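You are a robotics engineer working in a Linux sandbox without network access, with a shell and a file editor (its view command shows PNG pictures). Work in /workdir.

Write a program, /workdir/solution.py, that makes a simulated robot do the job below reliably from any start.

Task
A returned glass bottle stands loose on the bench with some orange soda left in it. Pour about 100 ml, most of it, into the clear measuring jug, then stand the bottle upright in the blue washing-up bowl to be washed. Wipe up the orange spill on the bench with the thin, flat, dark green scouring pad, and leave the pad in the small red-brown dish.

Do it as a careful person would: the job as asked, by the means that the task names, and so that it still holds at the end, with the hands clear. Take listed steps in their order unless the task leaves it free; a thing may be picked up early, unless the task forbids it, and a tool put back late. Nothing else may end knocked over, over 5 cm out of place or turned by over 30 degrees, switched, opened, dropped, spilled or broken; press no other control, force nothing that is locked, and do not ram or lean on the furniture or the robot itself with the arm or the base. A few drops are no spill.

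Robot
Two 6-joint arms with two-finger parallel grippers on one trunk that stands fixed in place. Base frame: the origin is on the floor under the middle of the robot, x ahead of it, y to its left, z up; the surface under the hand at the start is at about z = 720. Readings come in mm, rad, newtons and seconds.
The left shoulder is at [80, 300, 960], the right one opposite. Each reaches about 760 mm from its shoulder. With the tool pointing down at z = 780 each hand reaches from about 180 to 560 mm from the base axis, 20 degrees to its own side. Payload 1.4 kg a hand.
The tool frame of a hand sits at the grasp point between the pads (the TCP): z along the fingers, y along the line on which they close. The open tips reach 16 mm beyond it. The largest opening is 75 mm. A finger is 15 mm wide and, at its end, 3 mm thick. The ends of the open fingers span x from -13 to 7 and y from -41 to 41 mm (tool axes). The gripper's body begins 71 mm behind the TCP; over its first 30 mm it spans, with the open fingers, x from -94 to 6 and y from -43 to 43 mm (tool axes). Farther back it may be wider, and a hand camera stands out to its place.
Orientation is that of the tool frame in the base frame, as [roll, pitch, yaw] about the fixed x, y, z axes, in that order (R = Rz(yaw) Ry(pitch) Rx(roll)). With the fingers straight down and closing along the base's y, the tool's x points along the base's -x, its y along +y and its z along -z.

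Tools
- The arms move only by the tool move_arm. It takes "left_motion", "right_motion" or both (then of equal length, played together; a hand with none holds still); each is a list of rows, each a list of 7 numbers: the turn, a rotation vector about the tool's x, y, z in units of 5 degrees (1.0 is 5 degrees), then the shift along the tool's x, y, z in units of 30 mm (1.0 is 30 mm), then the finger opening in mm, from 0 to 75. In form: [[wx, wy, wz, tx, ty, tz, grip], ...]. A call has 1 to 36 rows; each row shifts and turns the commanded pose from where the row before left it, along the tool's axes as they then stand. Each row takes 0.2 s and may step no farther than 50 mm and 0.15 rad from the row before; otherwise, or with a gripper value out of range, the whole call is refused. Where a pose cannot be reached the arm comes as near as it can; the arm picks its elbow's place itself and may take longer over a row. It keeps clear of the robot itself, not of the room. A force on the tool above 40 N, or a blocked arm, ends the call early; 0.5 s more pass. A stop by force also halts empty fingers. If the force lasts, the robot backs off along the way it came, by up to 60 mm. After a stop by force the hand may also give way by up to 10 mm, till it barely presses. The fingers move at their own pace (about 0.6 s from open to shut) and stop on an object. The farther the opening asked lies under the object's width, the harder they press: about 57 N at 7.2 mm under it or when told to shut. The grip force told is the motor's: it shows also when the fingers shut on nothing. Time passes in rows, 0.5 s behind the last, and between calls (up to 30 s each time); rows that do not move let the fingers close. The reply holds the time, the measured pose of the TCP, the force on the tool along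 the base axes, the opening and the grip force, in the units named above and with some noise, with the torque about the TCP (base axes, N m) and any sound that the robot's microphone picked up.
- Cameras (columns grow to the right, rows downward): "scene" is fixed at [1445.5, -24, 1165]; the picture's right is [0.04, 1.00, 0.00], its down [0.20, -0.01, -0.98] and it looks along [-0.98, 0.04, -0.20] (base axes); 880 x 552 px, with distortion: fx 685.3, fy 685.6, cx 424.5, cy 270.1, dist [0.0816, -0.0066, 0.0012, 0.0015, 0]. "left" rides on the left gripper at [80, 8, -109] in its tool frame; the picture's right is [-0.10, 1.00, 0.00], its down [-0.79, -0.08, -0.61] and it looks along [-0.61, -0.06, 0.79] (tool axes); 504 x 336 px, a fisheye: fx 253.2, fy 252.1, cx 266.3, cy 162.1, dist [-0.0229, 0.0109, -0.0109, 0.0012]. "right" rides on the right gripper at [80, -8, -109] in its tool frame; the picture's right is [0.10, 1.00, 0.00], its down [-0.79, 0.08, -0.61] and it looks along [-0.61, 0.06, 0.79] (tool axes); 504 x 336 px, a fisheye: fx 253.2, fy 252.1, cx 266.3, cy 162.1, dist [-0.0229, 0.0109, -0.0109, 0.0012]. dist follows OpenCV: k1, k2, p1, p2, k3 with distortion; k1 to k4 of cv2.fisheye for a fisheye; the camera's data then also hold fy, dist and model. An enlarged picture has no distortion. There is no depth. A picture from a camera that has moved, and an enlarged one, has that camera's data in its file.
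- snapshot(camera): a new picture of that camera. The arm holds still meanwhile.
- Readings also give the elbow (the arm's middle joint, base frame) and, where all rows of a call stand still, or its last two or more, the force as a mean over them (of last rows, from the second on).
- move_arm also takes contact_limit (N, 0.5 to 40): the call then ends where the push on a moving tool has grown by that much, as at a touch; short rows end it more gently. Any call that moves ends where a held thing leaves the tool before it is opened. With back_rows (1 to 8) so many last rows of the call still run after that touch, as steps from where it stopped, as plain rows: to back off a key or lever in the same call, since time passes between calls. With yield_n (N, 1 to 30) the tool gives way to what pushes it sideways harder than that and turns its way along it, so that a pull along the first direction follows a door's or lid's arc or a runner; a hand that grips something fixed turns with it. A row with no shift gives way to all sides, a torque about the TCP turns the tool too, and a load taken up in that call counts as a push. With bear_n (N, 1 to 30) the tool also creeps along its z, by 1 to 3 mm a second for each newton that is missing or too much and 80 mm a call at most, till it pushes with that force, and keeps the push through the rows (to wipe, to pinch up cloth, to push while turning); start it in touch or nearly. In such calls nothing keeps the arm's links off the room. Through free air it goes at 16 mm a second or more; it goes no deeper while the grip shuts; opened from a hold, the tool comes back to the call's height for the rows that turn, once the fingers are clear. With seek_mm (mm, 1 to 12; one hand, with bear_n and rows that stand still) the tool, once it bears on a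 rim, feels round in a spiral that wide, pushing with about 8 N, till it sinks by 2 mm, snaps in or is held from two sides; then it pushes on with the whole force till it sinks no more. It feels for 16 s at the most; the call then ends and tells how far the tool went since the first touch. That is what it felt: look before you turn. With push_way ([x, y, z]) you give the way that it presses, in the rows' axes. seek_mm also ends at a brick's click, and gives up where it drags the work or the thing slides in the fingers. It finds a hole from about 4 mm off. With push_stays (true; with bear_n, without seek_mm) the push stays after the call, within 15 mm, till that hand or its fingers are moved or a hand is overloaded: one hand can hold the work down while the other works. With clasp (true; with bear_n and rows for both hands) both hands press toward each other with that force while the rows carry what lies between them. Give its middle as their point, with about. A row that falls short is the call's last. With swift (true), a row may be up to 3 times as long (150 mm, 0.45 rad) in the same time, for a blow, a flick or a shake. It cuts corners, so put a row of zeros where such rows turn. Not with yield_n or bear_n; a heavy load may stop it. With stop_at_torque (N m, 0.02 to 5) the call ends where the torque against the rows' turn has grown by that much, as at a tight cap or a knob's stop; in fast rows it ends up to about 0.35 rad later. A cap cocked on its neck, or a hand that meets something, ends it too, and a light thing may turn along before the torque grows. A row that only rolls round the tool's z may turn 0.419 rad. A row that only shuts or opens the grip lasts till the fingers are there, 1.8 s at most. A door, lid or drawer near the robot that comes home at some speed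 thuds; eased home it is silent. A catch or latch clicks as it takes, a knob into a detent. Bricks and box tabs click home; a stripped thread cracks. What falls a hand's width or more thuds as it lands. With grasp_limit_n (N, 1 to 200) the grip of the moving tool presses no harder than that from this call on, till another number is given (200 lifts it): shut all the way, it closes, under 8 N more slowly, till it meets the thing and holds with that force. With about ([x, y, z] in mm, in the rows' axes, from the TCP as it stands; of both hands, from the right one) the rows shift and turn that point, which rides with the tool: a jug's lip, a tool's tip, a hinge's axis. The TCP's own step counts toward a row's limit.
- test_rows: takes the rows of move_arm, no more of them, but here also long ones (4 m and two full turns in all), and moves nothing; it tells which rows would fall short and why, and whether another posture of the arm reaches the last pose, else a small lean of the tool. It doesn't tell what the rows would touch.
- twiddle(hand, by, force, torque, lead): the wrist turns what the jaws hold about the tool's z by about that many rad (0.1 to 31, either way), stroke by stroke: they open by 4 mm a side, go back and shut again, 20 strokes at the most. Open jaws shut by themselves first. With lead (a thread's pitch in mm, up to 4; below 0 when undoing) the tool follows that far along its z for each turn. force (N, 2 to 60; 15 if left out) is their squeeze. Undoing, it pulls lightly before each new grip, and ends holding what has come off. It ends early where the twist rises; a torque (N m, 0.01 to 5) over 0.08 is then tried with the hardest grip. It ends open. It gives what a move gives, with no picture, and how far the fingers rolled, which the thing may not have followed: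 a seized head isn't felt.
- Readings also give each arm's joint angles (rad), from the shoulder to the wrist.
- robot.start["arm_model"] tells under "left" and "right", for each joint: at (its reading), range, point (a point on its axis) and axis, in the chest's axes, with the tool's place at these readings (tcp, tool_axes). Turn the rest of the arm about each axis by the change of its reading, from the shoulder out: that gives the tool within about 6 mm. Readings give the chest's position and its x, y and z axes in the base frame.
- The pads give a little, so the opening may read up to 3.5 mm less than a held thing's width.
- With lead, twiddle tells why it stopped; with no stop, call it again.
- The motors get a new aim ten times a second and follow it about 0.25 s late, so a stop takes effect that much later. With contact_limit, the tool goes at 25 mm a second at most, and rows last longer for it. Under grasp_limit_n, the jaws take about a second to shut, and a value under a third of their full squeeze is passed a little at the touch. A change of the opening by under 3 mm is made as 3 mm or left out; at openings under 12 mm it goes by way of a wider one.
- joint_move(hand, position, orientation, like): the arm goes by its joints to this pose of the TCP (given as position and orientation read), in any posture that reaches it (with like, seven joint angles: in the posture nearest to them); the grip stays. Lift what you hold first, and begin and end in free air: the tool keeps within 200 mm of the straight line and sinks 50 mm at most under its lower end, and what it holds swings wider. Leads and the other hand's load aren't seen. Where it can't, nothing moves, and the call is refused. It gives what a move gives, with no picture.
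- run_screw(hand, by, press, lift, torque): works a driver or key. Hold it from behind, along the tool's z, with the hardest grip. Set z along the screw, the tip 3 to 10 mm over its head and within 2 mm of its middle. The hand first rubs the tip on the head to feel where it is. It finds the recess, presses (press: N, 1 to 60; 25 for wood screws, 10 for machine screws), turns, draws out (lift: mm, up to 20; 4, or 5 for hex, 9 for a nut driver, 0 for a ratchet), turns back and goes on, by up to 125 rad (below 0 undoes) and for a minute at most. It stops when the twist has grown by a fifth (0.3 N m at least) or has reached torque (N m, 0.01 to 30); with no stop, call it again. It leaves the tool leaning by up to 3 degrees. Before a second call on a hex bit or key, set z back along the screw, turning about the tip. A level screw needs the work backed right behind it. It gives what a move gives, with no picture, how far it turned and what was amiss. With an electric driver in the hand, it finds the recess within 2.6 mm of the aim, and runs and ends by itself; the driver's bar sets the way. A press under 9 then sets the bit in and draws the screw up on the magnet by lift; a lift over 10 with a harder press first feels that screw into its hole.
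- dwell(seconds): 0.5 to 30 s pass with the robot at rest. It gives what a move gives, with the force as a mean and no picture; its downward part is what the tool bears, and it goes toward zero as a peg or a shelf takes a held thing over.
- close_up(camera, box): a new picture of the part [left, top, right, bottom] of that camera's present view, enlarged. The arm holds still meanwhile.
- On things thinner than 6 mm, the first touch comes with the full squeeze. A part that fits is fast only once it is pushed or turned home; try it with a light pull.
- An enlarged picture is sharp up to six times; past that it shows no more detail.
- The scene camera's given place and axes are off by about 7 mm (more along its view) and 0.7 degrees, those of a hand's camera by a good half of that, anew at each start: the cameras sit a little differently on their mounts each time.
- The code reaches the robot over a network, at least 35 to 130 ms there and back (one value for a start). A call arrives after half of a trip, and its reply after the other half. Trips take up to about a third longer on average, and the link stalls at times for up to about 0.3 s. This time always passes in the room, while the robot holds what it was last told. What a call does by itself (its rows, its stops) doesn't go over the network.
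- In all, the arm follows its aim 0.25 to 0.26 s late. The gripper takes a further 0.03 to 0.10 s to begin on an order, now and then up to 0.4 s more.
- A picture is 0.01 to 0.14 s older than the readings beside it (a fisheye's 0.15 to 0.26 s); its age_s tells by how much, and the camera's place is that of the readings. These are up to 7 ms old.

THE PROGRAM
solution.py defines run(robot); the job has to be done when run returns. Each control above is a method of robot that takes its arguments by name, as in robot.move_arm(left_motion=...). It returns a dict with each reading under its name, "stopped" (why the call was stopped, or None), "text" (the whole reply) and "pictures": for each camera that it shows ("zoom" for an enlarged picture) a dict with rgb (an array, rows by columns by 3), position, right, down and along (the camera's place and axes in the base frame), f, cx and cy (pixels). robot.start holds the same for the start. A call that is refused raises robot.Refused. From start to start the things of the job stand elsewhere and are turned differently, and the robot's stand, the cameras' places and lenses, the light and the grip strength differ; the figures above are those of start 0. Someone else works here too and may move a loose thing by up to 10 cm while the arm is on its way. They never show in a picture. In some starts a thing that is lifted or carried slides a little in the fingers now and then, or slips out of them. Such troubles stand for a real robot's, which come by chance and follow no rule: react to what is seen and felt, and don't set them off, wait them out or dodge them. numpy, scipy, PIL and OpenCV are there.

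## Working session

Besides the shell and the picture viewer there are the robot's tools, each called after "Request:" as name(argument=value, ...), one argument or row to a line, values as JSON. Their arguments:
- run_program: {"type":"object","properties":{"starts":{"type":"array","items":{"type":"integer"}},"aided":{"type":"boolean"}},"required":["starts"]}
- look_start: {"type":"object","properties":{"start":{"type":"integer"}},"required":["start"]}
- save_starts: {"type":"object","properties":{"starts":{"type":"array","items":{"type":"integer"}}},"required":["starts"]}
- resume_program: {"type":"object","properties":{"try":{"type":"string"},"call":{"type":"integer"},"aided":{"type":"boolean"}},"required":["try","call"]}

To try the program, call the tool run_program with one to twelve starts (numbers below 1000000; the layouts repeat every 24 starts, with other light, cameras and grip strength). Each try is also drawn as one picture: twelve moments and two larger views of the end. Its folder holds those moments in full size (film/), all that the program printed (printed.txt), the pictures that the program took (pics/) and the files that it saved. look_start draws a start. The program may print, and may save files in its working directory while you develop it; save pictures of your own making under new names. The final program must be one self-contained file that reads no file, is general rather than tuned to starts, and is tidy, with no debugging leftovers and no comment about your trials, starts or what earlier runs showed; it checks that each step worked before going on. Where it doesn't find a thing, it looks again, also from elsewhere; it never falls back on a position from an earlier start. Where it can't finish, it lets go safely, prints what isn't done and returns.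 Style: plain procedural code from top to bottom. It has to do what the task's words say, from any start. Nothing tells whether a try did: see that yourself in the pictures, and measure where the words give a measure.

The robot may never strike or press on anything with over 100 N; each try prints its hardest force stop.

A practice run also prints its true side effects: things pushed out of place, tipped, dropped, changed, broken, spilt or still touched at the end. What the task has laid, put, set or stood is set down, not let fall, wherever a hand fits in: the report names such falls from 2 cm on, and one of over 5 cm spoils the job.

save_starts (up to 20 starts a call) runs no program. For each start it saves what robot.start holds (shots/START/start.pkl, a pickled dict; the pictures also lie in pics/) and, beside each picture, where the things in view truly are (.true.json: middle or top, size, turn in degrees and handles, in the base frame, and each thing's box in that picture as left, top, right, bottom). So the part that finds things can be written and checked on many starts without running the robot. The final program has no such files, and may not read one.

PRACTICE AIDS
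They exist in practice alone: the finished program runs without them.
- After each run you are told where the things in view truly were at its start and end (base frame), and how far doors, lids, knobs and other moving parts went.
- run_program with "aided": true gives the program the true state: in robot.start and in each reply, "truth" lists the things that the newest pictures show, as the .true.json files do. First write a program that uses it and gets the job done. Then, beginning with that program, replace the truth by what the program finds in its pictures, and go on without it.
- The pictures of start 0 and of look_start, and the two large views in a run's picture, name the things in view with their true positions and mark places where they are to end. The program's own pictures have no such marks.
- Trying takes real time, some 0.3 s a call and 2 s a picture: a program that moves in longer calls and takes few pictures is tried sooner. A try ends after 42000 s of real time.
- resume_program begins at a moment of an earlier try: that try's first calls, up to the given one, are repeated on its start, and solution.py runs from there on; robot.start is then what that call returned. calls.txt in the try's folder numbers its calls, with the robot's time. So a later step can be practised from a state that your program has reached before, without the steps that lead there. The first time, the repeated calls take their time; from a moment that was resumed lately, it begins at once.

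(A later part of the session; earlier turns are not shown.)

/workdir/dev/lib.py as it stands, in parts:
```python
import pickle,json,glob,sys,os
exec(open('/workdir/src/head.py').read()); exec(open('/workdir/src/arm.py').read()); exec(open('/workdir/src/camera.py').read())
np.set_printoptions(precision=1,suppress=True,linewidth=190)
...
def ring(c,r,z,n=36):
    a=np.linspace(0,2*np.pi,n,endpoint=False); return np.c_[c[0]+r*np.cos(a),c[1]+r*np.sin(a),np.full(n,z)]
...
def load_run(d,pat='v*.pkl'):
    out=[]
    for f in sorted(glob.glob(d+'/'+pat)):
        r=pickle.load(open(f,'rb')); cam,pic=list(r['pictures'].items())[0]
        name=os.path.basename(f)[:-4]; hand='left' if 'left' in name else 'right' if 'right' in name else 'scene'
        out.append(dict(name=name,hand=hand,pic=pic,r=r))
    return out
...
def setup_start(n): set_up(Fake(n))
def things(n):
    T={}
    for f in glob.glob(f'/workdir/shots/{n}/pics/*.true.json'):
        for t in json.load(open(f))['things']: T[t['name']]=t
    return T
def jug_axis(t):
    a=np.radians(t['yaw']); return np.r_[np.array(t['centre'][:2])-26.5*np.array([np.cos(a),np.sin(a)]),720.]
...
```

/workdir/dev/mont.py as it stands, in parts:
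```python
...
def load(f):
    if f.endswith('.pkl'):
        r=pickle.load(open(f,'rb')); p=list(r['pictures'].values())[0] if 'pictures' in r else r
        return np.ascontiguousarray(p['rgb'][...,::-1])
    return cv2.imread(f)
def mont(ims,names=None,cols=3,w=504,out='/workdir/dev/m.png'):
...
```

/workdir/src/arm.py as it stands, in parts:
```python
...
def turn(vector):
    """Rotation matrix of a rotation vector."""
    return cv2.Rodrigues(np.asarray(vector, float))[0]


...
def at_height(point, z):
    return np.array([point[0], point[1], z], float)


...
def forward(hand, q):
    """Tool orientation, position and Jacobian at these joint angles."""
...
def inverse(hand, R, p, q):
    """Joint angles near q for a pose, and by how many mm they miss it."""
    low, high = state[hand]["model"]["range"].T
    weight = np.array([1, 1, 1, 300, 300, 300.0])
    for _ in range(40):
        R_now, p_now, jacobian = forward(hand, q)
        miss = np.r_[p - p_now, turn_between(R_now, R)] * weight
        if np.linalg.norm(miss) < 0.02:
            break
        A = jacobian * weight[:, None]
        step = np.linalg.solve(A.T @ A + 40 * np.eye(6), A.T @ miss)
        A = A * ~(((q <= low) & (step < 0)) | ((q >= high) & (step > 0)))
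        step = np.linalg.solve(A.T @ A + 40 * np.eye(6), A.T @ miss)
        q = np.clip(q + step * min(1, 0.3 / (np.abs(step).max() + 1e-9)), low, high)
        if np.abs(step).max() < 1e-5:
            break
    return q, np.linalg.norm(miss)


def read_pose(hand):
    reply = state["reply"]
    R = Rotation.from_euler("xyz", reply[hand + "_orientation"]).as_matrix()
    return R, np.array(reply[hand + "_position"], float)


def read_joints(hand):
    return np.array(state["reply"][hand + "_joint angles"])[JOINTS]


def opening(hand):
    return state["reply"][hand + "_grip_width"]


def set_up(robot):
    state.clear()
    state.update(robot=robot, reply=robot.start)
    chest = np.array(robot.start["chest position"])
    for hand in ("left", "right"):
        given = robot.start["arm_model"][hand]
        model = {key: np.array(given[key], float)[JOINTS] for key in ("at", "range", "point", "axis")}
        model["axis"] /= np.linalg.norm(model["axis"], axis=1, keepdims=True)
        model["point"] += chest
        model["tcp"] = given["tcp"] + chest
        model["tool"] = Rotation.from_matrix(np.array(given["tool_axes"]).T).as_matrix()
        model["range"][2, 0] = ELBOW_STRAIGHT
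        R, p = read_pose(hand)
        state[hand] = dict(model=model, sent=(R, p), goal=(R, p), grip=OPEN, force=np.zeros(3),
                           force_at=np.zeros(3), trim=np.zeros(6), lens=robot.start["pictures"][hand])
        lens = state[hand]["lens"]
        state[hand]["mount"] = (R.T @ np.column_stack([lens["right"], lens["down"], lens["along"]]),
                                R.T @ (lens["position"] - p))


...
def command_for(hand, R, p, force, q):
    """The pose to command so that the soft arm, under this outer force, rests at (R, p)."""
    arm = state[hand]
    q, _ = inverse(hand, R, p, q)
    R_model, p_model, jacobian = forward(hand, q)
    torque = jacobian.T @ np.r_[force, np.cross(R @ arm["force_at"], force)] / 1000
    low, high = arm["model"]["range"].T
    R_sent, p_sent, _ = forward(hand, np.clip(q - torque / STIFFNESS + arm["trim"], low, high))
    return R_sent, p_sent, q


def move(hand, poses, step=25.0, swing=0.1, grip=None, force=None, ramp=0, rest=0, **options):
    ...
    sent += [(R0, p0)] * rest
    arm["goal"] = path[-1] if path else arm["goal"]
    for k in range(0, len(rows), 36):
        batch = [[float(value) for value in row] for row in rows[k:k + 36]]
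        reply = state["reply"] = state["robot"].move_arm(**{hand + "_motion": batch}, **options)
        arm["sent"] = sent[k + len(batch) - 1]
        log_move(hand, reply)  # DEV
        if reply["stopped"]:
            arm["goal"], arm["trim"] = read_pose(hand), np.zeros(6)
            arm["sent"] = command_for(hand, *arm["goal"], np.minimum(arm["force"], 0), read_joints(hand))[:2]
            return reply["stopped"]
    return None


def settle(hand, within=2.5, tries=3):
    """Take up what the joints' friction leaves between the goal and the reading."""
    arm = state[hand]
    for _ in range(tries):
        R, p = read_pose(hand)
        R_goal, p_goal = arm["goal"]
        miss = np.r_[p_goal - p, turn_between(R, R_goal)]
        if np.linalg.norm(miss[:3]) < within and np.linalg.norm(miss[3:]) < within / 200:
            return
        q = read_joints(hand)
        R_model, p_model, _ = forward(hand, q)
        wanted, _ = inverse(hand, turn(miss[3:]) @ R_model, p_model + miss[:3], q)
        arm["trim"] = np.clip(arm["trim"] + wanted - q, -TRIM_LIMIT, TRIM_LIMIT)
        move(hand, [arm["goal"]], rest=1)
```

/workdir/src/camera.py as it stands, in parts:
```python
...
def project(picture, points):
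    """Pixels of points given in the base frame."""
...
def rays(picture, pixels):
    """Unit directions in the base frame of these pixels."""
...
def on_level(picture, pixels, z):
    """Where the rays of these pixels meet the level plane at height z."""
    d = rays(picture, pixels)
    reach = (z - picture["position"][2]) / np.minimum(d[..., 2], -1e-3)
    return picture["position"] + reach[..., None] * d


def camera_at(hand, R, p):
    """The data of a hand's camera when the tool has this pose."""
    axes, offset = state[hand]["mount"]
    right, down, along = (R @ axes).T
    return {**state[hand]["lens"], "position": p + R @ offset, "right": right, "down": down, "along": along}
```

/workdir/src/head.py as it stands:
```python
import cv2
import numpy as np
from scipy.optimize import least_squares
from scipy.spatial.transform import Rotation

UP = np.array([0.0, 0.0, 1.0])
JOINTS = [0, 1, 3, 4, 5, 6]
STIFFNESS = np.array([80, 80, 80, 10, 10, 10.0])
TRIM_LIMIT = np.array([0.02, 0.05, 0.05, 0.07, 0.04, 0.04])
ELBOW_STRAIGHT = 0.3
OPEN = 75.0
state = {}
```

View /workdir/dev/m.png

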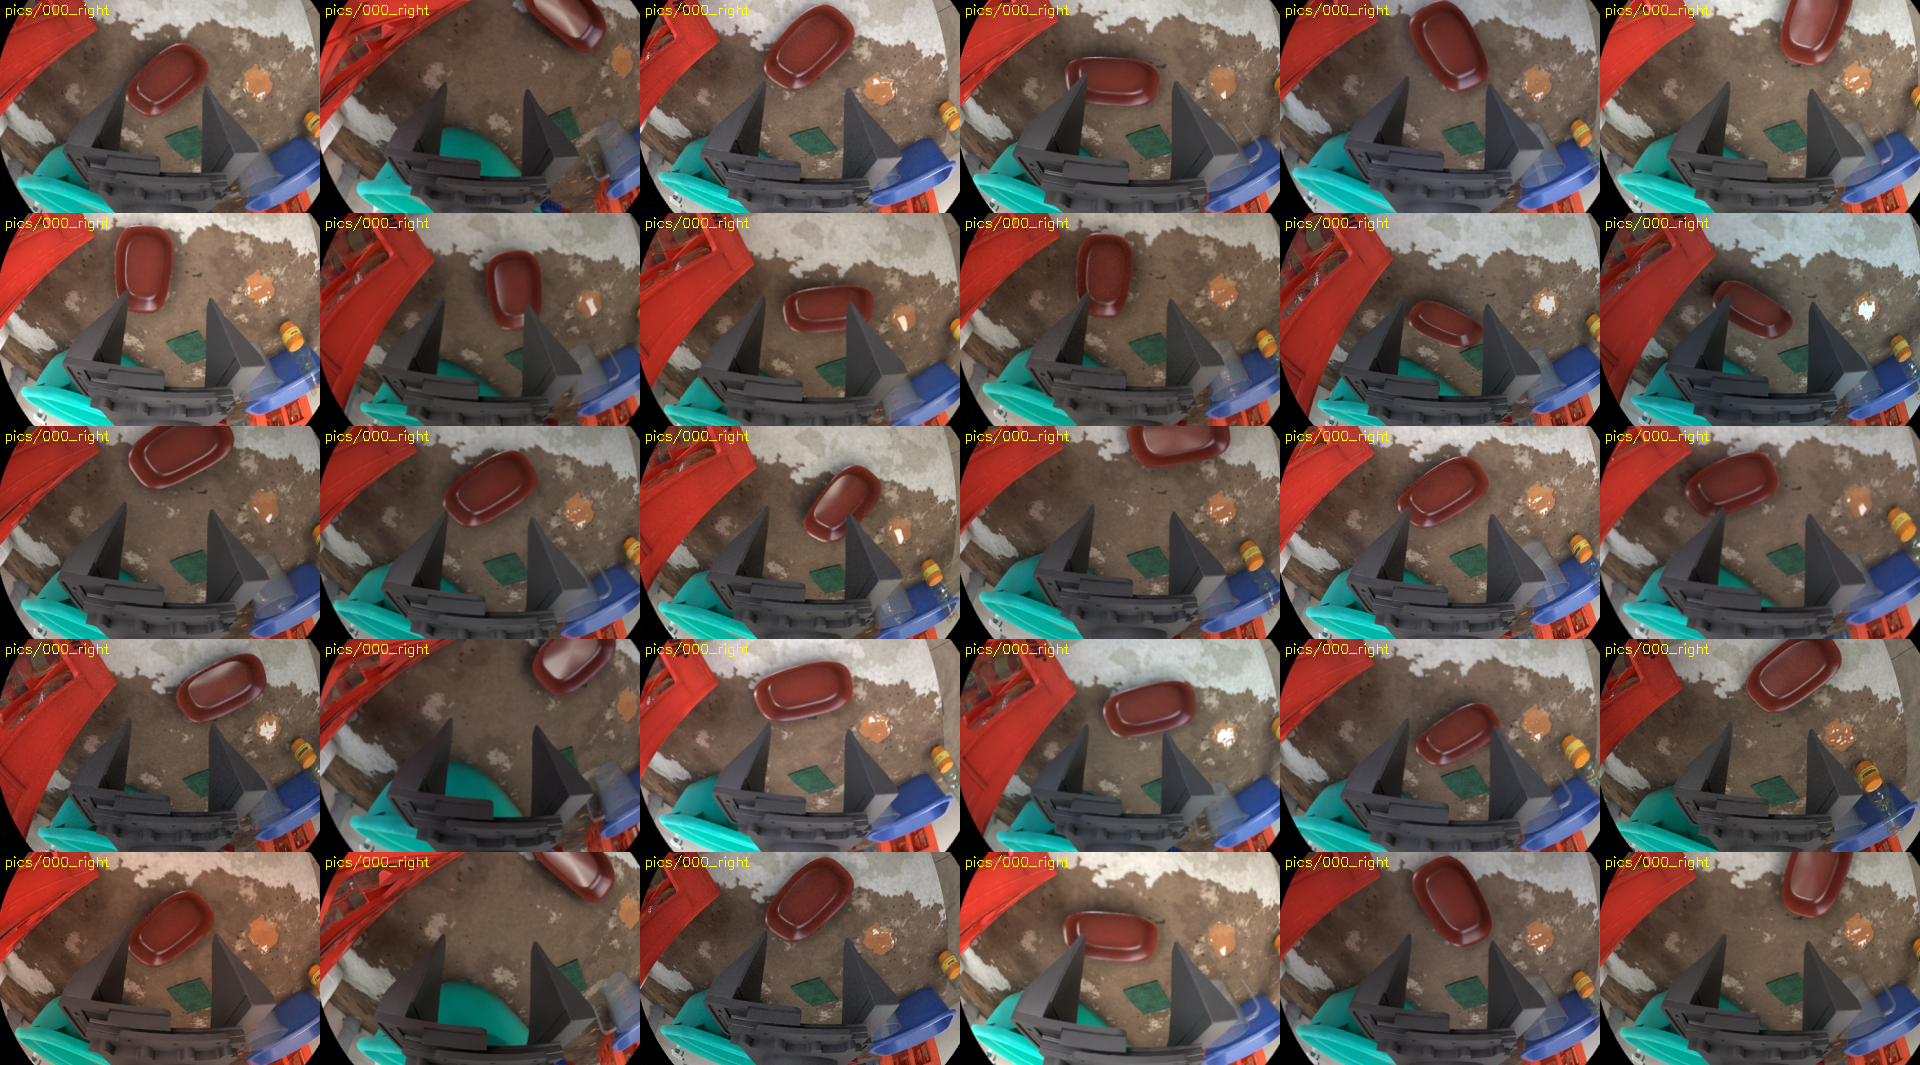

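```bash
cd /workdir; cat > dev/c6.py <<'E'
exec(open('/workdir/dev/lib.py').read())
def hull_pts(w):
    out=[]
    for side in (-1,1):
        out.append([[x,side*y,z] for x,y,z in [(-13,w/2,17),(8,w/2,17),(8,w/2+4,17),(-13,w/2+4,17),(20,w/2,-60),(20,w/2+24,-60),(-40,w/2,-60),(-40,w/2+30,-60)]])
    out.append([[x,y,z] for x in(-90,22) for y in(-65,65) for z in(-60,-110)])
    return out
ims=[]
for d,s,pat in [('runs/015_start0',0,'v007*'),('runs/015_start8',8,'v018*'),('runs/014_start21',21,'v009*'),('runs/013_start21',21,'v002*')]:
    setup_start(s); v=load_run(d,pat)[0]; state['reply']=v['r']; h=v['hand']; R,p=read_pose(h)
    im=cv2.resize(np.ascontiguousarray(v['pic']['rgb'][...,::-1]),None,fx=2,fy=2); im=np.clip(im*1.5,0,255).astype(np.uint8)
    for P in hull_pts(opening(h)):
        P=np.array(P,float); P=np.array([a+(b-a)*t for a in P for b in P for t in (0,.25,.5)])
        uv=project(v['pic'],p+P@R.T)*2
        cv2.polylines(im,[cv2.convexHull(uv.astype(np.int32))],True,(0,255,255),1)
    ims.append(im)
mont(ims,None,2,760)
E
python3 dev/c6.py
```

```text
(no output)
```

View /workdir/dev/m.png

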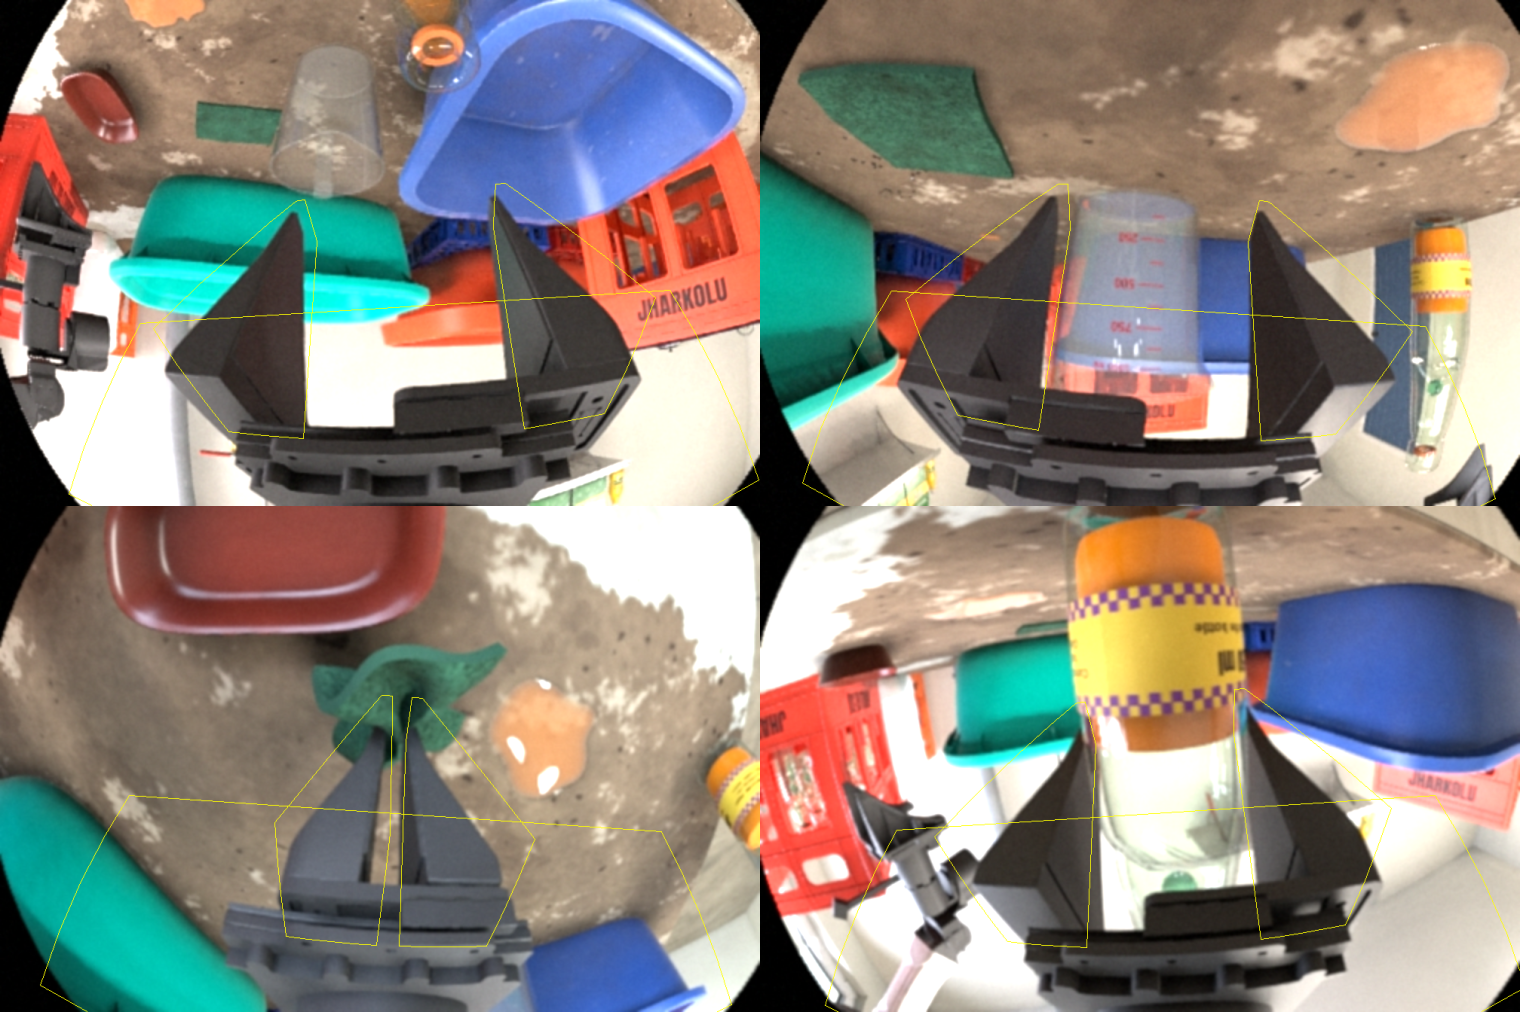

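```bash
cd /workdir; cat > dev/c7.py <<'E'
exec(open('/workdir/dev/lib.py').read())
def facing(view,point,span,size=200):
    along=point-view['position']; d=np.linalg.norm(along); along/=d
    right=np.cross(along,UP); right/=np.linalg.norm(right)
    cam=dict(position=view['position'],right=right,down=np.cross(along,right),along=along,f=size*d/span,cx=size/2,cy=size/2)
    uv=project(view,view['position']+rays(cam,np.indices((size,size))[::-1].transpose(1,2,0))).astype(np.float32)
    cam['rgb']=cv2.remap(view['rgb'],uv[...,0],uv[...,1],cv2.INTER_LINEAR); return cam
ims=[]
for s in (0,3,14):
    V=load_run(f'runs/015_start{s}'); P=pickle.load(open(f'dev/free{s}.pkl','rb')); j=jug_axis(things(s)['measuring jug'])
    a=[];b=[]
    for k in (4,6,8,13,16,17):
        pic={**V[k]['pic'],'position':P[k][1],'right':P[k][0][:,0],'down':P[k][0][:,1],'along':P[k][0][:,2]}
        c=facing(pic,j+70*UP,300,300); im=np.ascontiguousarray(c['rgb'][...,::-1])
        S=cv2.cvtColor(im,cv2.COLOR_BGR2HSV)[...,1]
        for r,z in((51,720),(59,865)): 
            for u in project(c,ring(j,r,z,24)): cv2.circle(im,tuple(int(x) for x in u),1,(0,255,255),-1)
        a.append(im); b.append(cv2.cvtColor(cv2.convertScaleAbs(S,alpha=1.7),cv2.COLOR_GRAY2BGR))
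    ims+=a+b
mont(ims,None,6,250)
E
python3 dev/c7.py
```

```text
(no output)
```

View /workdir/dev/m.png

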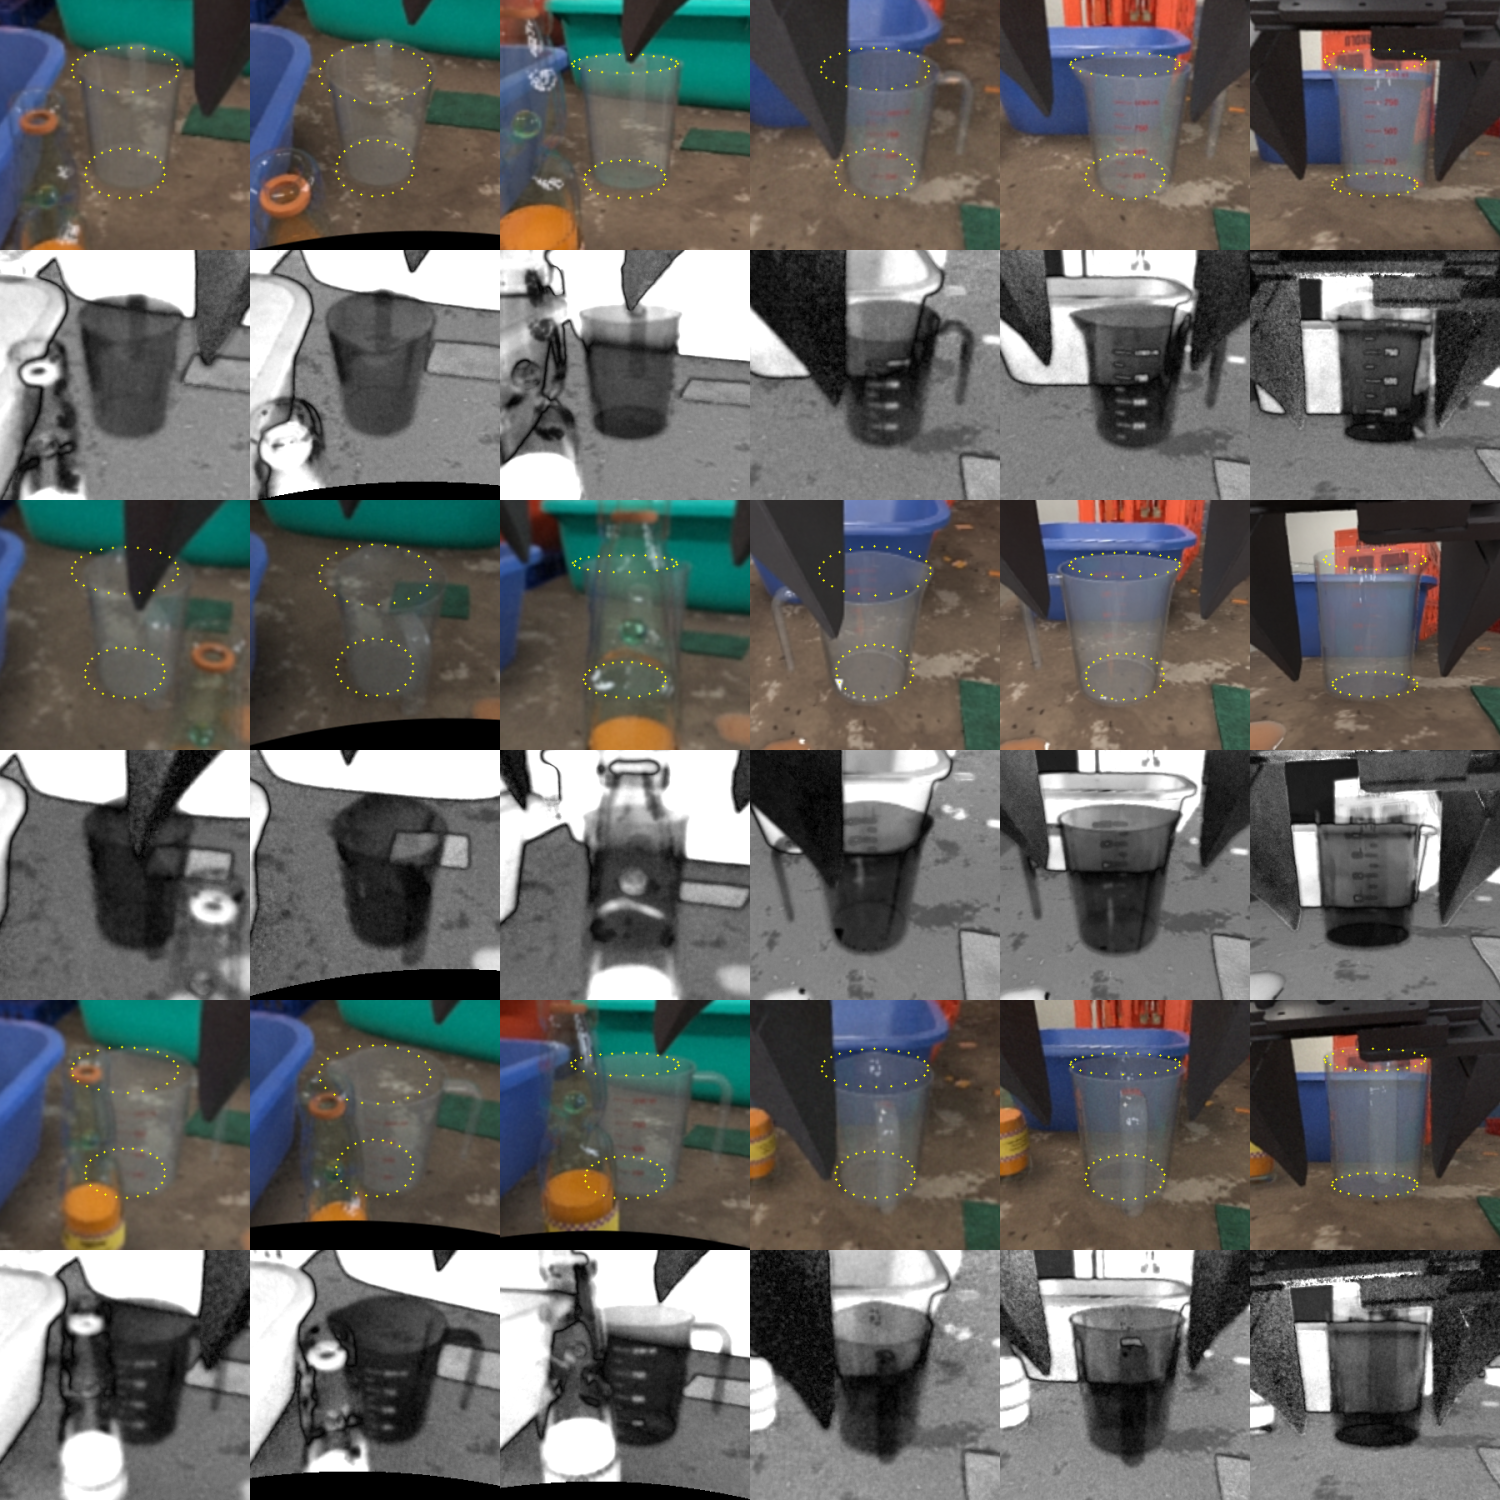

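```bash
cd /workdir; cp src/arm.py src/arm_old.py; cp src/head.py src/head_old.py; cp src/camera.py src/camera_old.py
python3 - <<'E'
s=open('src/arm.py').read()
s=s.replace('''def read_pose(hand):
    reply = state["reply"]
    R = Rotation.from_euler("xyz", reply[hand + "_orientation"]).as_matrix()
    return R, np.array(reply[hand + "_position"], float)


def read_joints(hand):
    return np.array(state["reply"][hand + "_joint angles"])[JOINTS]
''','''def read_pose(hand):
    reply = state["reply"]
    R = Rotation.from_euler("xyz", reply[hand + "_orientation"]).as_matrix()
    return R, np.array(reply[hand + "_position"], float)


def read_joints(hand):
    return np.array(state["reply"][hand + "_joint angles"])[JOINTS]


def corrected(hand, q, R, p):
    """Where a frame on the tool truly is that was read as (R, p) at the joint readings q."""
    R_read, p_read, _ = forward(hand, q)
    R_true, p_true, _ = forward(hand, q + state[hand]["error"][:6])
    T = R_true @ R_read.T
    return T @ R, p_true + T @ (p - p_read)


def tool_pose(hand):
    return corrected(hand, read_joints(hand), *read_pose(hand))
''')
s=s.replace('''        state[hand] = dict(model=model, sent=(R, p), goal=(R, p), grip=OPEN, force=np.zeros(3),
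                           force_at=np.zeros(3), trim=np.zeros(6), lens=robot.start["pictures"][hand])
        lens = state[hand]["lens"]
        state[hand]["mount"] = (R.T @ np.column_stack([lens["right"], lens["down"], lens["along"]]),
                                R.T @ (lens["position"] - p))
''','''        state[hand] = dict(model=model, sent=(R, p), goal=(R, p), grip=OPEN, force=np.zeros(3),
                           trim=np.zeros(6), error=np.zeros(12), usual_error=np.zeros(12))
''')
s=s.replace("state.update(robot=robot, reply=robot.start)","state.update(robot=robot, reply=robot.start, map=[])")
s=s.replace('''    q, _ = inverse(hand, R, p, q)
    R_model, p_model, jacobian = forward(hand, q)
    torque = jacobian.T @ np.r_[force, np.cross(R @ arm["force_at"], force)] / 1000
    low, high = arm["model"]["range"].T
    R_sent, p_sent, _ = forward(hand, np.clip(q - torque / STIFFNESS + arm["trim"], low, high))
''','''    q, _ = inverse(hand, R, p, q)
    sag = forward(hand, q)[2][:3].T @ force / 1000 / STIFFNESS
    R_sent, p_sent, _ = forward(hand, np.clip(q - arm["error"][:6] - sag + arm["trim"], *arm["model"]["range"].T))
''')
s=s.replace('''    low, high = state[hand]["model"]["range"].T
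    weight''','''    low, high = state[hand]["model"]["range"].T + state[hand]["error"][:6]
    weight''')
s=s.replace('arm["goal"], arm["trim"] = read_pose(hand), np.zeros(6)','arm["goal"], arm["trim"] = tool_pose(hand), np.zeros(6)')
s=s.replace('''        R, p = read_pose(hand)
        R_goal, p_goal''','''        R, p = tool_pose(hand)
        R_goal, p_goal''')
s=s.replace('''        q = read_joints(hand)
        R_model, p_model, _ = forward(hand, q)
        wanted''','''        q = read_joints(hand) + arm["error"][:6]
        R_model, p_model, _ = forward(hand, q)
        wanted''')
open('src/arm.py','w').write(s)
s=open('src/camera.py').read()
s=s[:s.index('def camera_at')]+'''def resample(view, image, points):
    """What an image of this view shows at these points of the base frame."""
    pixels = project(view, points).astype(np.float32)
    return cv2.remap(image, pixels[..., 0], pixels[..., 1], cv2.INTER_LINEAR)


def facing(view, point, span, size=240):
    """An upright pinhole view from the same place, centred on a point and span mm wide there."""
    distance = np.linalg.norm(point - view["position"])
    along = (point - view["position"]) / distance
    right = np.cross(along, UP) / np.hypot(along[0], along[1])
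    new = dict(position=view["position"], right=right, down=np.cross(along, right), along=along,
               f=size * distance / span, cx=size / 2, cy=size / 2)
    points = view["position"] + rays(new, np.indices((size, size)).T)
    new.update(rgb=resample(view, view["rgb"], points), free=resample(view, view["free"], points))
    return new


def silhouette(view, points):
    """Mask of the convex outline of these points."""
    mask = np.zeros(view["rgb"].shape[:2], np.uint8)
    pixels = np.clip(project(view, points), -2000, 2000)
    cv2.fillConvexPoly(mask, cv2.convexHull((pixels * 16).astype(np.int32)), 1, shift=4)
    return mask > 0


def grown(mask, pixels):
    disc = cv2.getStructuringElement(cv2.MORPH_ELLIPSE, (2 * pixels + 1, 2 * pixels + 1))
    return cv2.dilate(mask.astype(np.uint8), disc) > 0


def blobs(mask, least):
    """The connected parts of a mask with at least so many pixels, the largest first."""
    count, labels, stats, _ = cv2.connectedComponentsWithStats(mask.astype(np.uint8))
    areas = stats[:, cv2.CC_STAT_AREA]
    return [labels == k for k in 1 + np.argsort(-areas[1:]) if areas[k] >= least]


def pixels_of(mask):
    return np.argwhere(mask)[:, ::-1]


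def make_view(hand, picture):
    """A hand camera's picture with its true place and with what the gripper leaves free of it."""
    axes = np.column_stack([picture["right"], picture["down"], picture["along"]])
    view = dict(picture, hand=hand, q=read_joints(hand), position=np.array(picture["position"], float),
                read=(Rotation.from_matrix(axes).as_matrix(), np.array(picture["position"], float)))
    view.update(zip(("right", "down", "along"), view["read"][0].T))
    free = np.ones(view["rgb"].shape[:2], bool)
    if view.get("model") == "fisheye":
        rows, columns = np.indices(free.shape)
        free = (rows < 238) & (np.hypot(columns - view["cx"], rows - view["cy"]) < 245)
    R, p = read_pose(hand)
    for side in (-1, 1):
        finger = (FINGER + [0, opening(hand) / 2, 0]) * [1, side, 1]
        free &= ~silhouette(view, p + finger @ R.T)
    view["free"] = free.astype(np.float32)
    view["rgb"] = np.clip(picture["rgb"] * state[hand].get("balance", 1.0), 0, 255).astype(np.uint8)
    place_view(view)
    return view


def place_view(view):
    error = state[view["hand"]]["error"]
    axes, position = corrected(view["hand"], view["q"], *view["read"])
    view["position"] = position + axes @ error[9:]
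    view["right"], view["down"], view["along"] = (axes @ turn(error[6:9])).T


def colours(view):
    """Hue (red at 0, from -30 to 150), saturation and brightness."""
    hue, saturation, brightness = cv2.split(cv2.cvtColor(cv2.GaussianBlur(view["rgb"], (3, 3), 0), cv2.COLOR_RGB2HSV))
    return (hue.astype(int) + 30) % 180 - 30, saturation, brightness


def coloured(view, hues, saturations):
    hue, saturation, _ = colours(view)
    return ((hue >= hues[0]) & (hue <= hues[1]) & (saturation >= saturations[0]) & (saturation <= saturations[1])
            & (view["free"] > 0.9))


def bench_grid(low, high, cell):
    x, y = np.meshgrid(np.arange(low[0], high[0], cell), np.arange(low[1], high[1], cell), indexing="ij")
    return np.dstack([x, y, np.full_like(x, BENCH, dtype=float)])


# -------------------------------------------------------------- calibration

def bench_marks(view):
    """Spots in the bench's worn top: their places, descriptors and rays in the camera's own axes."""
    grid = bench_grid((200, -520), (900, 330), 1.5)
    plain = ~grown(~coloured(view, (-30, 150), (0, 135)), 3)
    offset = grid - view["position"]
    distance = np.linalg.norm(offset, axis=2)
    usable = ((resample(view, plain.astype(np.float32), grid) > 0.9) & (-offset[..., 2] > 0.25 * distance)
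              & (offset @ view["along"] > 0.4 * distance))
    grey = cv2.cvtColor(resample(view, view["rgb"], grid), cv2.COLOR_RGB2GRAY)
    sift = cv2.SIFT_create(contrastThreshold=0.008)
    spots = {spot.pt: cv2.KeyPoint(*spot.pt, spot.size, 0, spot.response, spot.octave)
             for spot in sift.detect(grey, usable.astype(np.uint8)) if spot.size > 2.5}
    if len(spots) < 12:
        return None
    spots, looks = sift.compute(grey, list(spots.values()))
    places = grid[0, 0] + 1.5 * np.array([(spot.pt[1], spot.pt[0], 0) for spot in spots])
    return places, looks, (places - view["position"]) @ camera_axes(view)


def camera_axes(view):
    return np.column_stack([view["right"], view["down"], view["along"]])


def shared_marks(first, second):
    """The rays of both views to some spots that both show, or None."""
    if first["marks"] is None or second["marks"] is None:
        return None
    (places1, looks1, rays1), (places2, looks2, rays2) = first["marks"], second["marks"]
    unlike = cdist(looks1, looks2) + 1000 * (cdist(places1, places2) > 110)
    own, other = np.arange(len(places1)), unlike.argmin(1)
    best = np.sort(unlike, axis=1)
    sure = (unlike.argmin(0)[other] == own) & (best[:, 0] < 0.85 * best[:, 1]) & (best[:, 0] < 330)
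    own, other = own[sure], other[sure]
    if len(own) < 12:
        return None
    _, agree = cv2.findHomography(places1[own, :2], places2[other, :2], cv2.RANSAC, 3.0)
    if agree is None or agree.sum() < 12:
        return None
    chosen = np.flatnonzero(agree)[::int(np.ceil(agree.sum() / 40))]
    return rays1[own[chosen]], rays2[other[chosen]]


def disagreement(first, second, rays1, rays2):
    """By what angles the two views miss each other's spots on the bench."""
    hits = []
    for view, own_rays in ((first, rays1), (second, rays2)):
        d = own_rays @ camera_axes(view).T
        hits.append(view["position"] + d * (BENCH - view["position"][2]) / np.minimum(d[:, 2:], -1.0))
    angles = []
    for view, hit in zip((first, second), hits):
        d = hit - view["position"]
        angles.append(np.cross(d, hits[0] - hits[1]) / (d * d).sum(1, keepdims=True))
    return np.ravel(angles)


def calibrate(views, spread):
    """Find the errors of joints and camera mounts under which these views agree about the bench,
    with each other and with the views of the map. Returns how many pairs of views it could use."""
    for view in views:
        view["marks"] = bench_marks(view)
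    pairs = [(view, other, shared_marks(view, other))
             for k, view in enumerate(views) for other in state["map"] + views[:k]]
    pairs = [(view, other, *shared) for view, other, shared in pairs if shared]
    hands = sorted({view["hand"] for view in views})

    def misfit(x):
        for hand, change in zip(hands, x.reshape(-1, 12)):
            state[hand]["error"] = state[hand]["usual_error"] + change * spread
        for view in views:
            place_view(view)
        return np.concatenate([x, *(disagreement(*pair) / MATCH_NOISE for pair in pairs)])

    misfit(least_squares(misfit, np.zeros(12 * len(hands)), loss="soft_l1", max_nfev=15).x)
    return len(pairs)
'''
open('src/camera.py','w').write(s)
open('src/head.py','w').write('''import cv2
import numpy as np
from scipy.optimize import least_squares
from scipy.spatial.distance import cdist
from scipy.spatial.transform import Rotation

UP = np.array([0.0, 0.0, 1.0])
BENCH = 720.0
OPEN = 75.0
JOINTS = [0, 1, 3, 4, 5, 6]
STIFFNESS = np.array([80, 80, 80, 10, 10, 10.0])
TRIM_LIMIT = np.array([0.02, 0.05, 0.05, 0.07, 0.04, 0.04])
ELBOW_STRAIGHT = 0.3
FINGER = np.array([[-13, -3, 17], [8, -3, 17], [8, 6, 17], [12, -3, -60], [12, 27, -60], [-40, -3, -60], [-40, 36, -60.0]])
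BENCH_COLOUR = np.array([1.0, 0.827, 0.694])
MATCH_NOISE = 0.01
FIRST_SPREAD = np.r_[[0.015] * 3, [0.04] * 3, [0.005] * 3, [2.5] * 3]
LATER_SPREAD = np.r_[[0.005] * 3, [0.01] * 3, [0.001] * 3, [0.5] * 3]
state = {}
''')
open('src/things.py','w').write('''
# ----------------------------------------------------------- finding things

def rounded_box(length, width, radius, height):
    """Points round a level rectangle with rounded corners; a circle where the radius allows no more."""
    angles = np.radians(np.arange(5, 360, 10))
    circle = np.column_stack([np.cos(angles), np.sin(angles)])
    flat = circle * radius + np.sign(circle) * [length / 2 - radius, width / 2 - radius]
    return np.column_stack([flat, np.full(len(flat), height)])


def shape_of(name):
    return np.vstack([rounded_box(*level) for level in THINGS[name]["levels"]])


def placed(shape, pose):
    """The points of a shape that stands on the bench at pose = (x, y, yaw in degrees)."""
    return shape @ turn(UP * np.radians(pose[2])).T + at_height(pose, BENCH)


def evidence_for(name, view):
    """Per pixel: 1 where it has the thing's colour, -1 where it can't be the thing, else 0."""
    own = coloured(view, *THINGS[name]["colour"])
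    other = coloured(view, *THINGS[name].get("not", ((-30, 150), (0, 255))))
    return np.where(own, 1, -other.astype(int))


def fit_outline(name, view, guess):
    """Shift and turn a thing's outline till it covers its colour best. Returns its pose and a rating."""
    shape = shape_of(name)
    radius = np.linalg.norm(shape - shape.mean(0), axis=1).max()
    near = facing(view, at_height(guess, BENCH + shape[:, 2].mean()), 3.6 * radius)
    evidence = evidence_for(name, near)
    is_round = np.ptp(shape[:, 0]) - np.ptp(shape[:, 1]) < 1
    moves = np.diag([1, 1, 60 / radius])[:2 if is_round else 3]

    def cover(pose):
        return evidence[silhouette(near, placed(shape, pose))].sum()

    pose = max((np.r_[guess[:2], yaw] for yaw in range(0, 1 if is_round else 180, 15)), key=cover)
    for step in (24, 12, 6, 3, 1.5, 0.7):
        for _ in range(8):
            best = max([pose, *(pose + step * moves), *(pose - step * moves)], key=cover)
            if best is pose:
                break
            pose = best
    inside = silhouette(near, placed(shape, pose))
    around = grown(inside, 10) & ~grown(inside, 3)
    shown = np.abs(evidence[inside]).mean() if inside.any() else 0
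    if shown < THINGS[name]["shown"] or not evidence[around].any():
        return pose, 0
    return pose, evidence[inside].sum() / np.abs(evidence[inside]).sum() - (evidence[around] > 0).mean()


def find(name, view, near=None):
    """The pose (x, y, yaw) of a thing on the bench, or None where the view doesn't show it well."""
    height = BENCH + shape_of(name)[:, 2].mean()
    guesses = [] if near is None else [near]
    for blob in blobs(grown(~grown(~coloured(view, *THINGS[name]["colour"]), 2), 4), 150)[:6]:
        guesses.append(on_level(view, pixels_of(blob).mean(0), height))
    best, best_rating = None, THINGS[name]["rating"]
    for guess in guesses:
        if 150 < guess[0] < 1000 and abs(guess[1]) < 550:
            pose, rating = fit_outline(name, view, guess)
            state.setdefault("ratings", []).append((name, pose, rating))  # DEV
            if rating > best_rating and (near is None or np.linalg.norm((pose - near)[:2]) < 160):
                best, best_rating = pose, rating
    return best
''')
open('src/head.py','a').write('''
# Outlines as (length, width, corner radius, height) from the foot up; colours as ranges of hue and saturation.
THINGS = {
    "bottle": dict(levels=[(50, 50, 25, 12), (58, 58, 29, 32), (58, 58, 29, 68), (50, 50, 25, 80)],
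                   colour=((5, 32), (160, 255)), shown=0.7, rating=0.35),
    "jug": dict(levels=[(98, 98, 49, 0), (118, 118, 59, 145)],
                colour=((-30, 150), (0, 50)), shown=0.3, rating=0.4, **{"not": ((4, 24), (51, 130))}),
    "bowl": dict(levels=[(290, 250, 50, 0), (360, 320, 65, 140), (360, 320, 65, 150)],
                 colour=((103, 125), (70, 255)), shown=0.5, rating=0.5),
    "pad": dict(levels=[(125, 89, 2, 0), (125, 89, 2, 5)], colour=((45, 84), (40, 170)), shown=0.7, rating=0.6),
    "dish": dict(levels=[(135, 65, 22, 0), (168, 96, 36, 30)], colour=((-12, 7), (90, 215)), shown=0.6, rating=0.4),
}
''')
E
cat > dev/c8.py <<'E'
exec(open('/workdir/dev/lib.py').read()); exec(open('/workdir/src/things.py').read())
import time
def mk(v):
    state['reply']=v['r']; w=make_view(v['hand'],v['pic']); w['name']=v['name'][5:]; return w
def balance(views):
    px=np.vstack([v['rgb'][coloured(v,(4,24),(40,140))] for v in views]).astype(float)
    c=np.median(px/px.sum(1,keepdims=True),0); g=BENCH_COLOUR/BENCH_COLOUR.sum()/c; return g/g.max()
def true_pose(T,n):
    t=T[{'bottle':'spare bottle','jug':'measuring jug','bowl':'washing up bowl','pad':'scouring pad','dish':'soap dish'}[n]]
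    return np.r_[jug_axis(t)[:2],0] if n=='jug' else np.r_[688.25-689+t['centre'][0],1.5+t['centre'][1],37] if n=='pad' else np.r_[t['centre'][:2],t['yaw'] if n!='bottle' else 0]
def prepare(s,use=('left_start','left_b','left_c','left_e','right_start','right_b','right_c','right_d')):
    setup_start(s); V=load_run(f'runs/015_start{s}')
    for h in('left','right'): state[h]['balance']=balance([mk(v) for v in V if v['name'][5:] in use and v['hand']==h])
    S=[mk(v) for v in V if v['name'][5:] in use]
    t=time.time(); n=calibrate(S,FIRST_SPREAD); state['map']=S
    for h in('left','right'): state[h]['usual_error']=state[h]['error']
    print('start',s,'pairs',n,'t',round(time.time()-t,1),*[np.r_[np.degrees(state[h]['error'][:9]),state[h]['error'][9:]] for h in('left','right')])
    return V
if __name__=='__main__':
  for s in map(int,sys.argv[1:]):
    V=prepare(s); T=things(s)
    for v in V:
        w=mk(v); n=calibrate([w],LATER_SPREAD); out=[]
        for name in THINGS:
            state['ratings']=[]; p=find(name,w)
            if p is not None:
                e=p-true_pose(T,name); e[2]=(e[2]+90)%180-90
                out.append(f"{name} {e[0]:.0f},{e[1]:.0f}"+(f",{e[2]:.0f}d" if name in('pad','dish','bowl') else '')+f" r{max(r[2] for r in state['ratings']):.2f}")
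        print(f"  {w['name']:11s} {n}",' | '.join(out))
E
time python3 dev/c8.py 0 8 14
```

```text
start 0 pairs 6 t 0.9 [0. 0. 0. 0. 0. 0. 0. 0. 0. 0. 0. 0.] [ 0.   0.7 -0.3  2.5  0.5  0.6  0.2  0.2  0.1  4.7  1.4 -8.2]
  left_start  0 jug -294,364 r0.41
  right_start 4 jug -389,-169 r0.70 | dish -13,-3,-3d r0.89
  left_a      0 
  left_b      0 
  left_c      0 
  left_d      0 
  left_e      0 
  left_f      0 
  left_g      0 
  left_h      0 
  left_i      0 
  right_a     4 bottle -3,0 r0.39 | jug -385,-146 r0.60 | pad -9,-7,-0d r0.91 | dish -14,-2,-2d r0.88
  right_b     4 jug 7,-10 r0.79 | dish -14,-2,-2d r0.87
  right_c     4 bottle -2,2 r0.39 | jug 7,-11 r0.88 | pad -10,-8,-1d r0.92
  right_d     4 jug 6,-11 r0.88 | pad -10,-8,-0d r0.93
  right_e     4 jug 5,-7 r0.93 | pad -15,-10,0d r0.93
  right_f     4 jug 6,-9 r0.94
  right_g     4 jug 12,-5 r0.96 | pad -9,-8,-2d r0.91
  right_h     4 jug 9,-11 r0.82
  right_i     4 pad -8,-8,-5d r0.80 | dish -13,-2,-2d r0.86
start 8 pairs 6 t 0.9 [0. 0. 0. 0. 0. 0. 0. 0. 0. 0. 0. 0.] [-0.   4.  -5.2  5.4  0.2 -1.   1.1  0.7  0.1  2.6 -1.4 -1.3]
  left_start  0 jug -331,324 r0.40
  right_start 4 jug -381,-320 r0.64 | dish -4,2,-0d r0.87
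  left_a      0 
  left_b      0 
  left_c      0 
  left_d      0 
  left_e      0 
  left_f      0 
  left_g      0 
  left_h      0 
  left_i      0 
  right_a     4 bottle -1,9 r0.35 | jug -369,-310 r0.59 | pad 3,-1,-1d r0.96 | dish -5,1,0d r0.86
  right_b     4 jug -507,641 r0.72 | dish -3,1,1d r0.85
  right_c     4 bottle -2,8 r0.36 | jug 13,-4 r0.95 | pad 3,1,0d r0.97
  right_d     4 jug -24,635 r0.89 | pad 1,0,0d r0.97
  right_e     4 jug 11,1 r0.95 | pad -1,-1,-0d r0.97
  right_f     4 bottle -3,5 r0.37 | jug 12,-2 r0.97
  right_g     4 jug 5,-12 r0.88 | pad 1,0,0d r0.96
  right_h     4 bottle -1,8 r0.45 | dish -9,1,-7d r0.86
  right_i     4 dish -3,1,3d r0.81
start 14 pairs 26 t 1.7 [  1.1   0.2   0.3  -0.1   1.5   1.4  -0.1   0.6   0.2   0.1   2.8 -10.1] [ 0.2  0.5  0.5  1.7  2.2 -3.9 -0.1  0.4  0.1  3.8  2.3 -6.5]
  left_start  8 pad -5,-14,-2d r0.70
  right_start 7 jug -399,-199 r0.71 | dish -12,-7,-2d r0.60
  left_a      8 jug -387,-18 r0.65 | pad -8,-16,1d r0.65
  left_b      7 bottle -5,-8 r0.65 | dish -6,-10,3d r0.85
  left_c      8 bottle -3,-7 r0.59 | jug -379,-74 r0.70 | bowl 29,-29,6d r0.80 | dish -8,-8,-4d r0.61
  left_d      7 bottle -4,-8 r0.64 | bowl 27,-28,3d r0.83
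  left_e      6 bowl 11,-23,10d r0.82 | pad -10,-14,1d r0.68
  left_f      8 bottle -4,-5 r0.59 | bowl 19,-20,5d r0.79 | pad -8,-13,-2d r0.69
  left_g      6 jug -10,-18 r0.49 | bowl -35,25,2d r0.53 | pad -6,-15,-1d r0.68
  left_h      6 bottle 0,-9 r0.49 | jug -11,-19 r0.67 | bowl 44,-8,-12d r0.75 | pad -3,-20,-1d r0.62
  left_i      4 bottle -2,-7 r0.39 | pad 4,-30,-5d r0.64
  right_a     8 jug -390,-189 r0.64 | pad -10,-11,-0d r0.90 | dish -12,-6,-2d r0.73
  right_b     8 jug -13,-18 r0.89 | dish -11,-6,-2d r0.69
  right_c     8 jug -13,-17 r0.92 | pad -10,-10,-0d r0.92
  right_d     8 jug -13,-15 r0.95 | pad -10,-10,-0d r0.93
  right_e     6 jug -16,-13 r0.94 | pad -16,-15,0d r0.86
  right_f     8 jug -14,-15 r0.92
  right_g     8 jug -9,-12 r0.99 | pad -9,-10,-1d r0.92
  right_h     8 dish -14,-5,2d r0.86
  right_i     7 jug -386,-174 r0.73 | pad -8,-10,-1d r0.94 | dish -11,-7,-1d r0.85/workdir/dev/c8.py:7: RuntimeWarning: invalid value encountered in divide
  c=np.median(px/px.sum(1,keepdims=True),0); g=BENCH_COLOUR/BENCH_COLOUR.sum()/c; return g/g.max()
<string>:96: RuntimeWarning: invalid value encountered in cast

real	0m16.464s
user	0m23.019s
sys	0m0.548s
```

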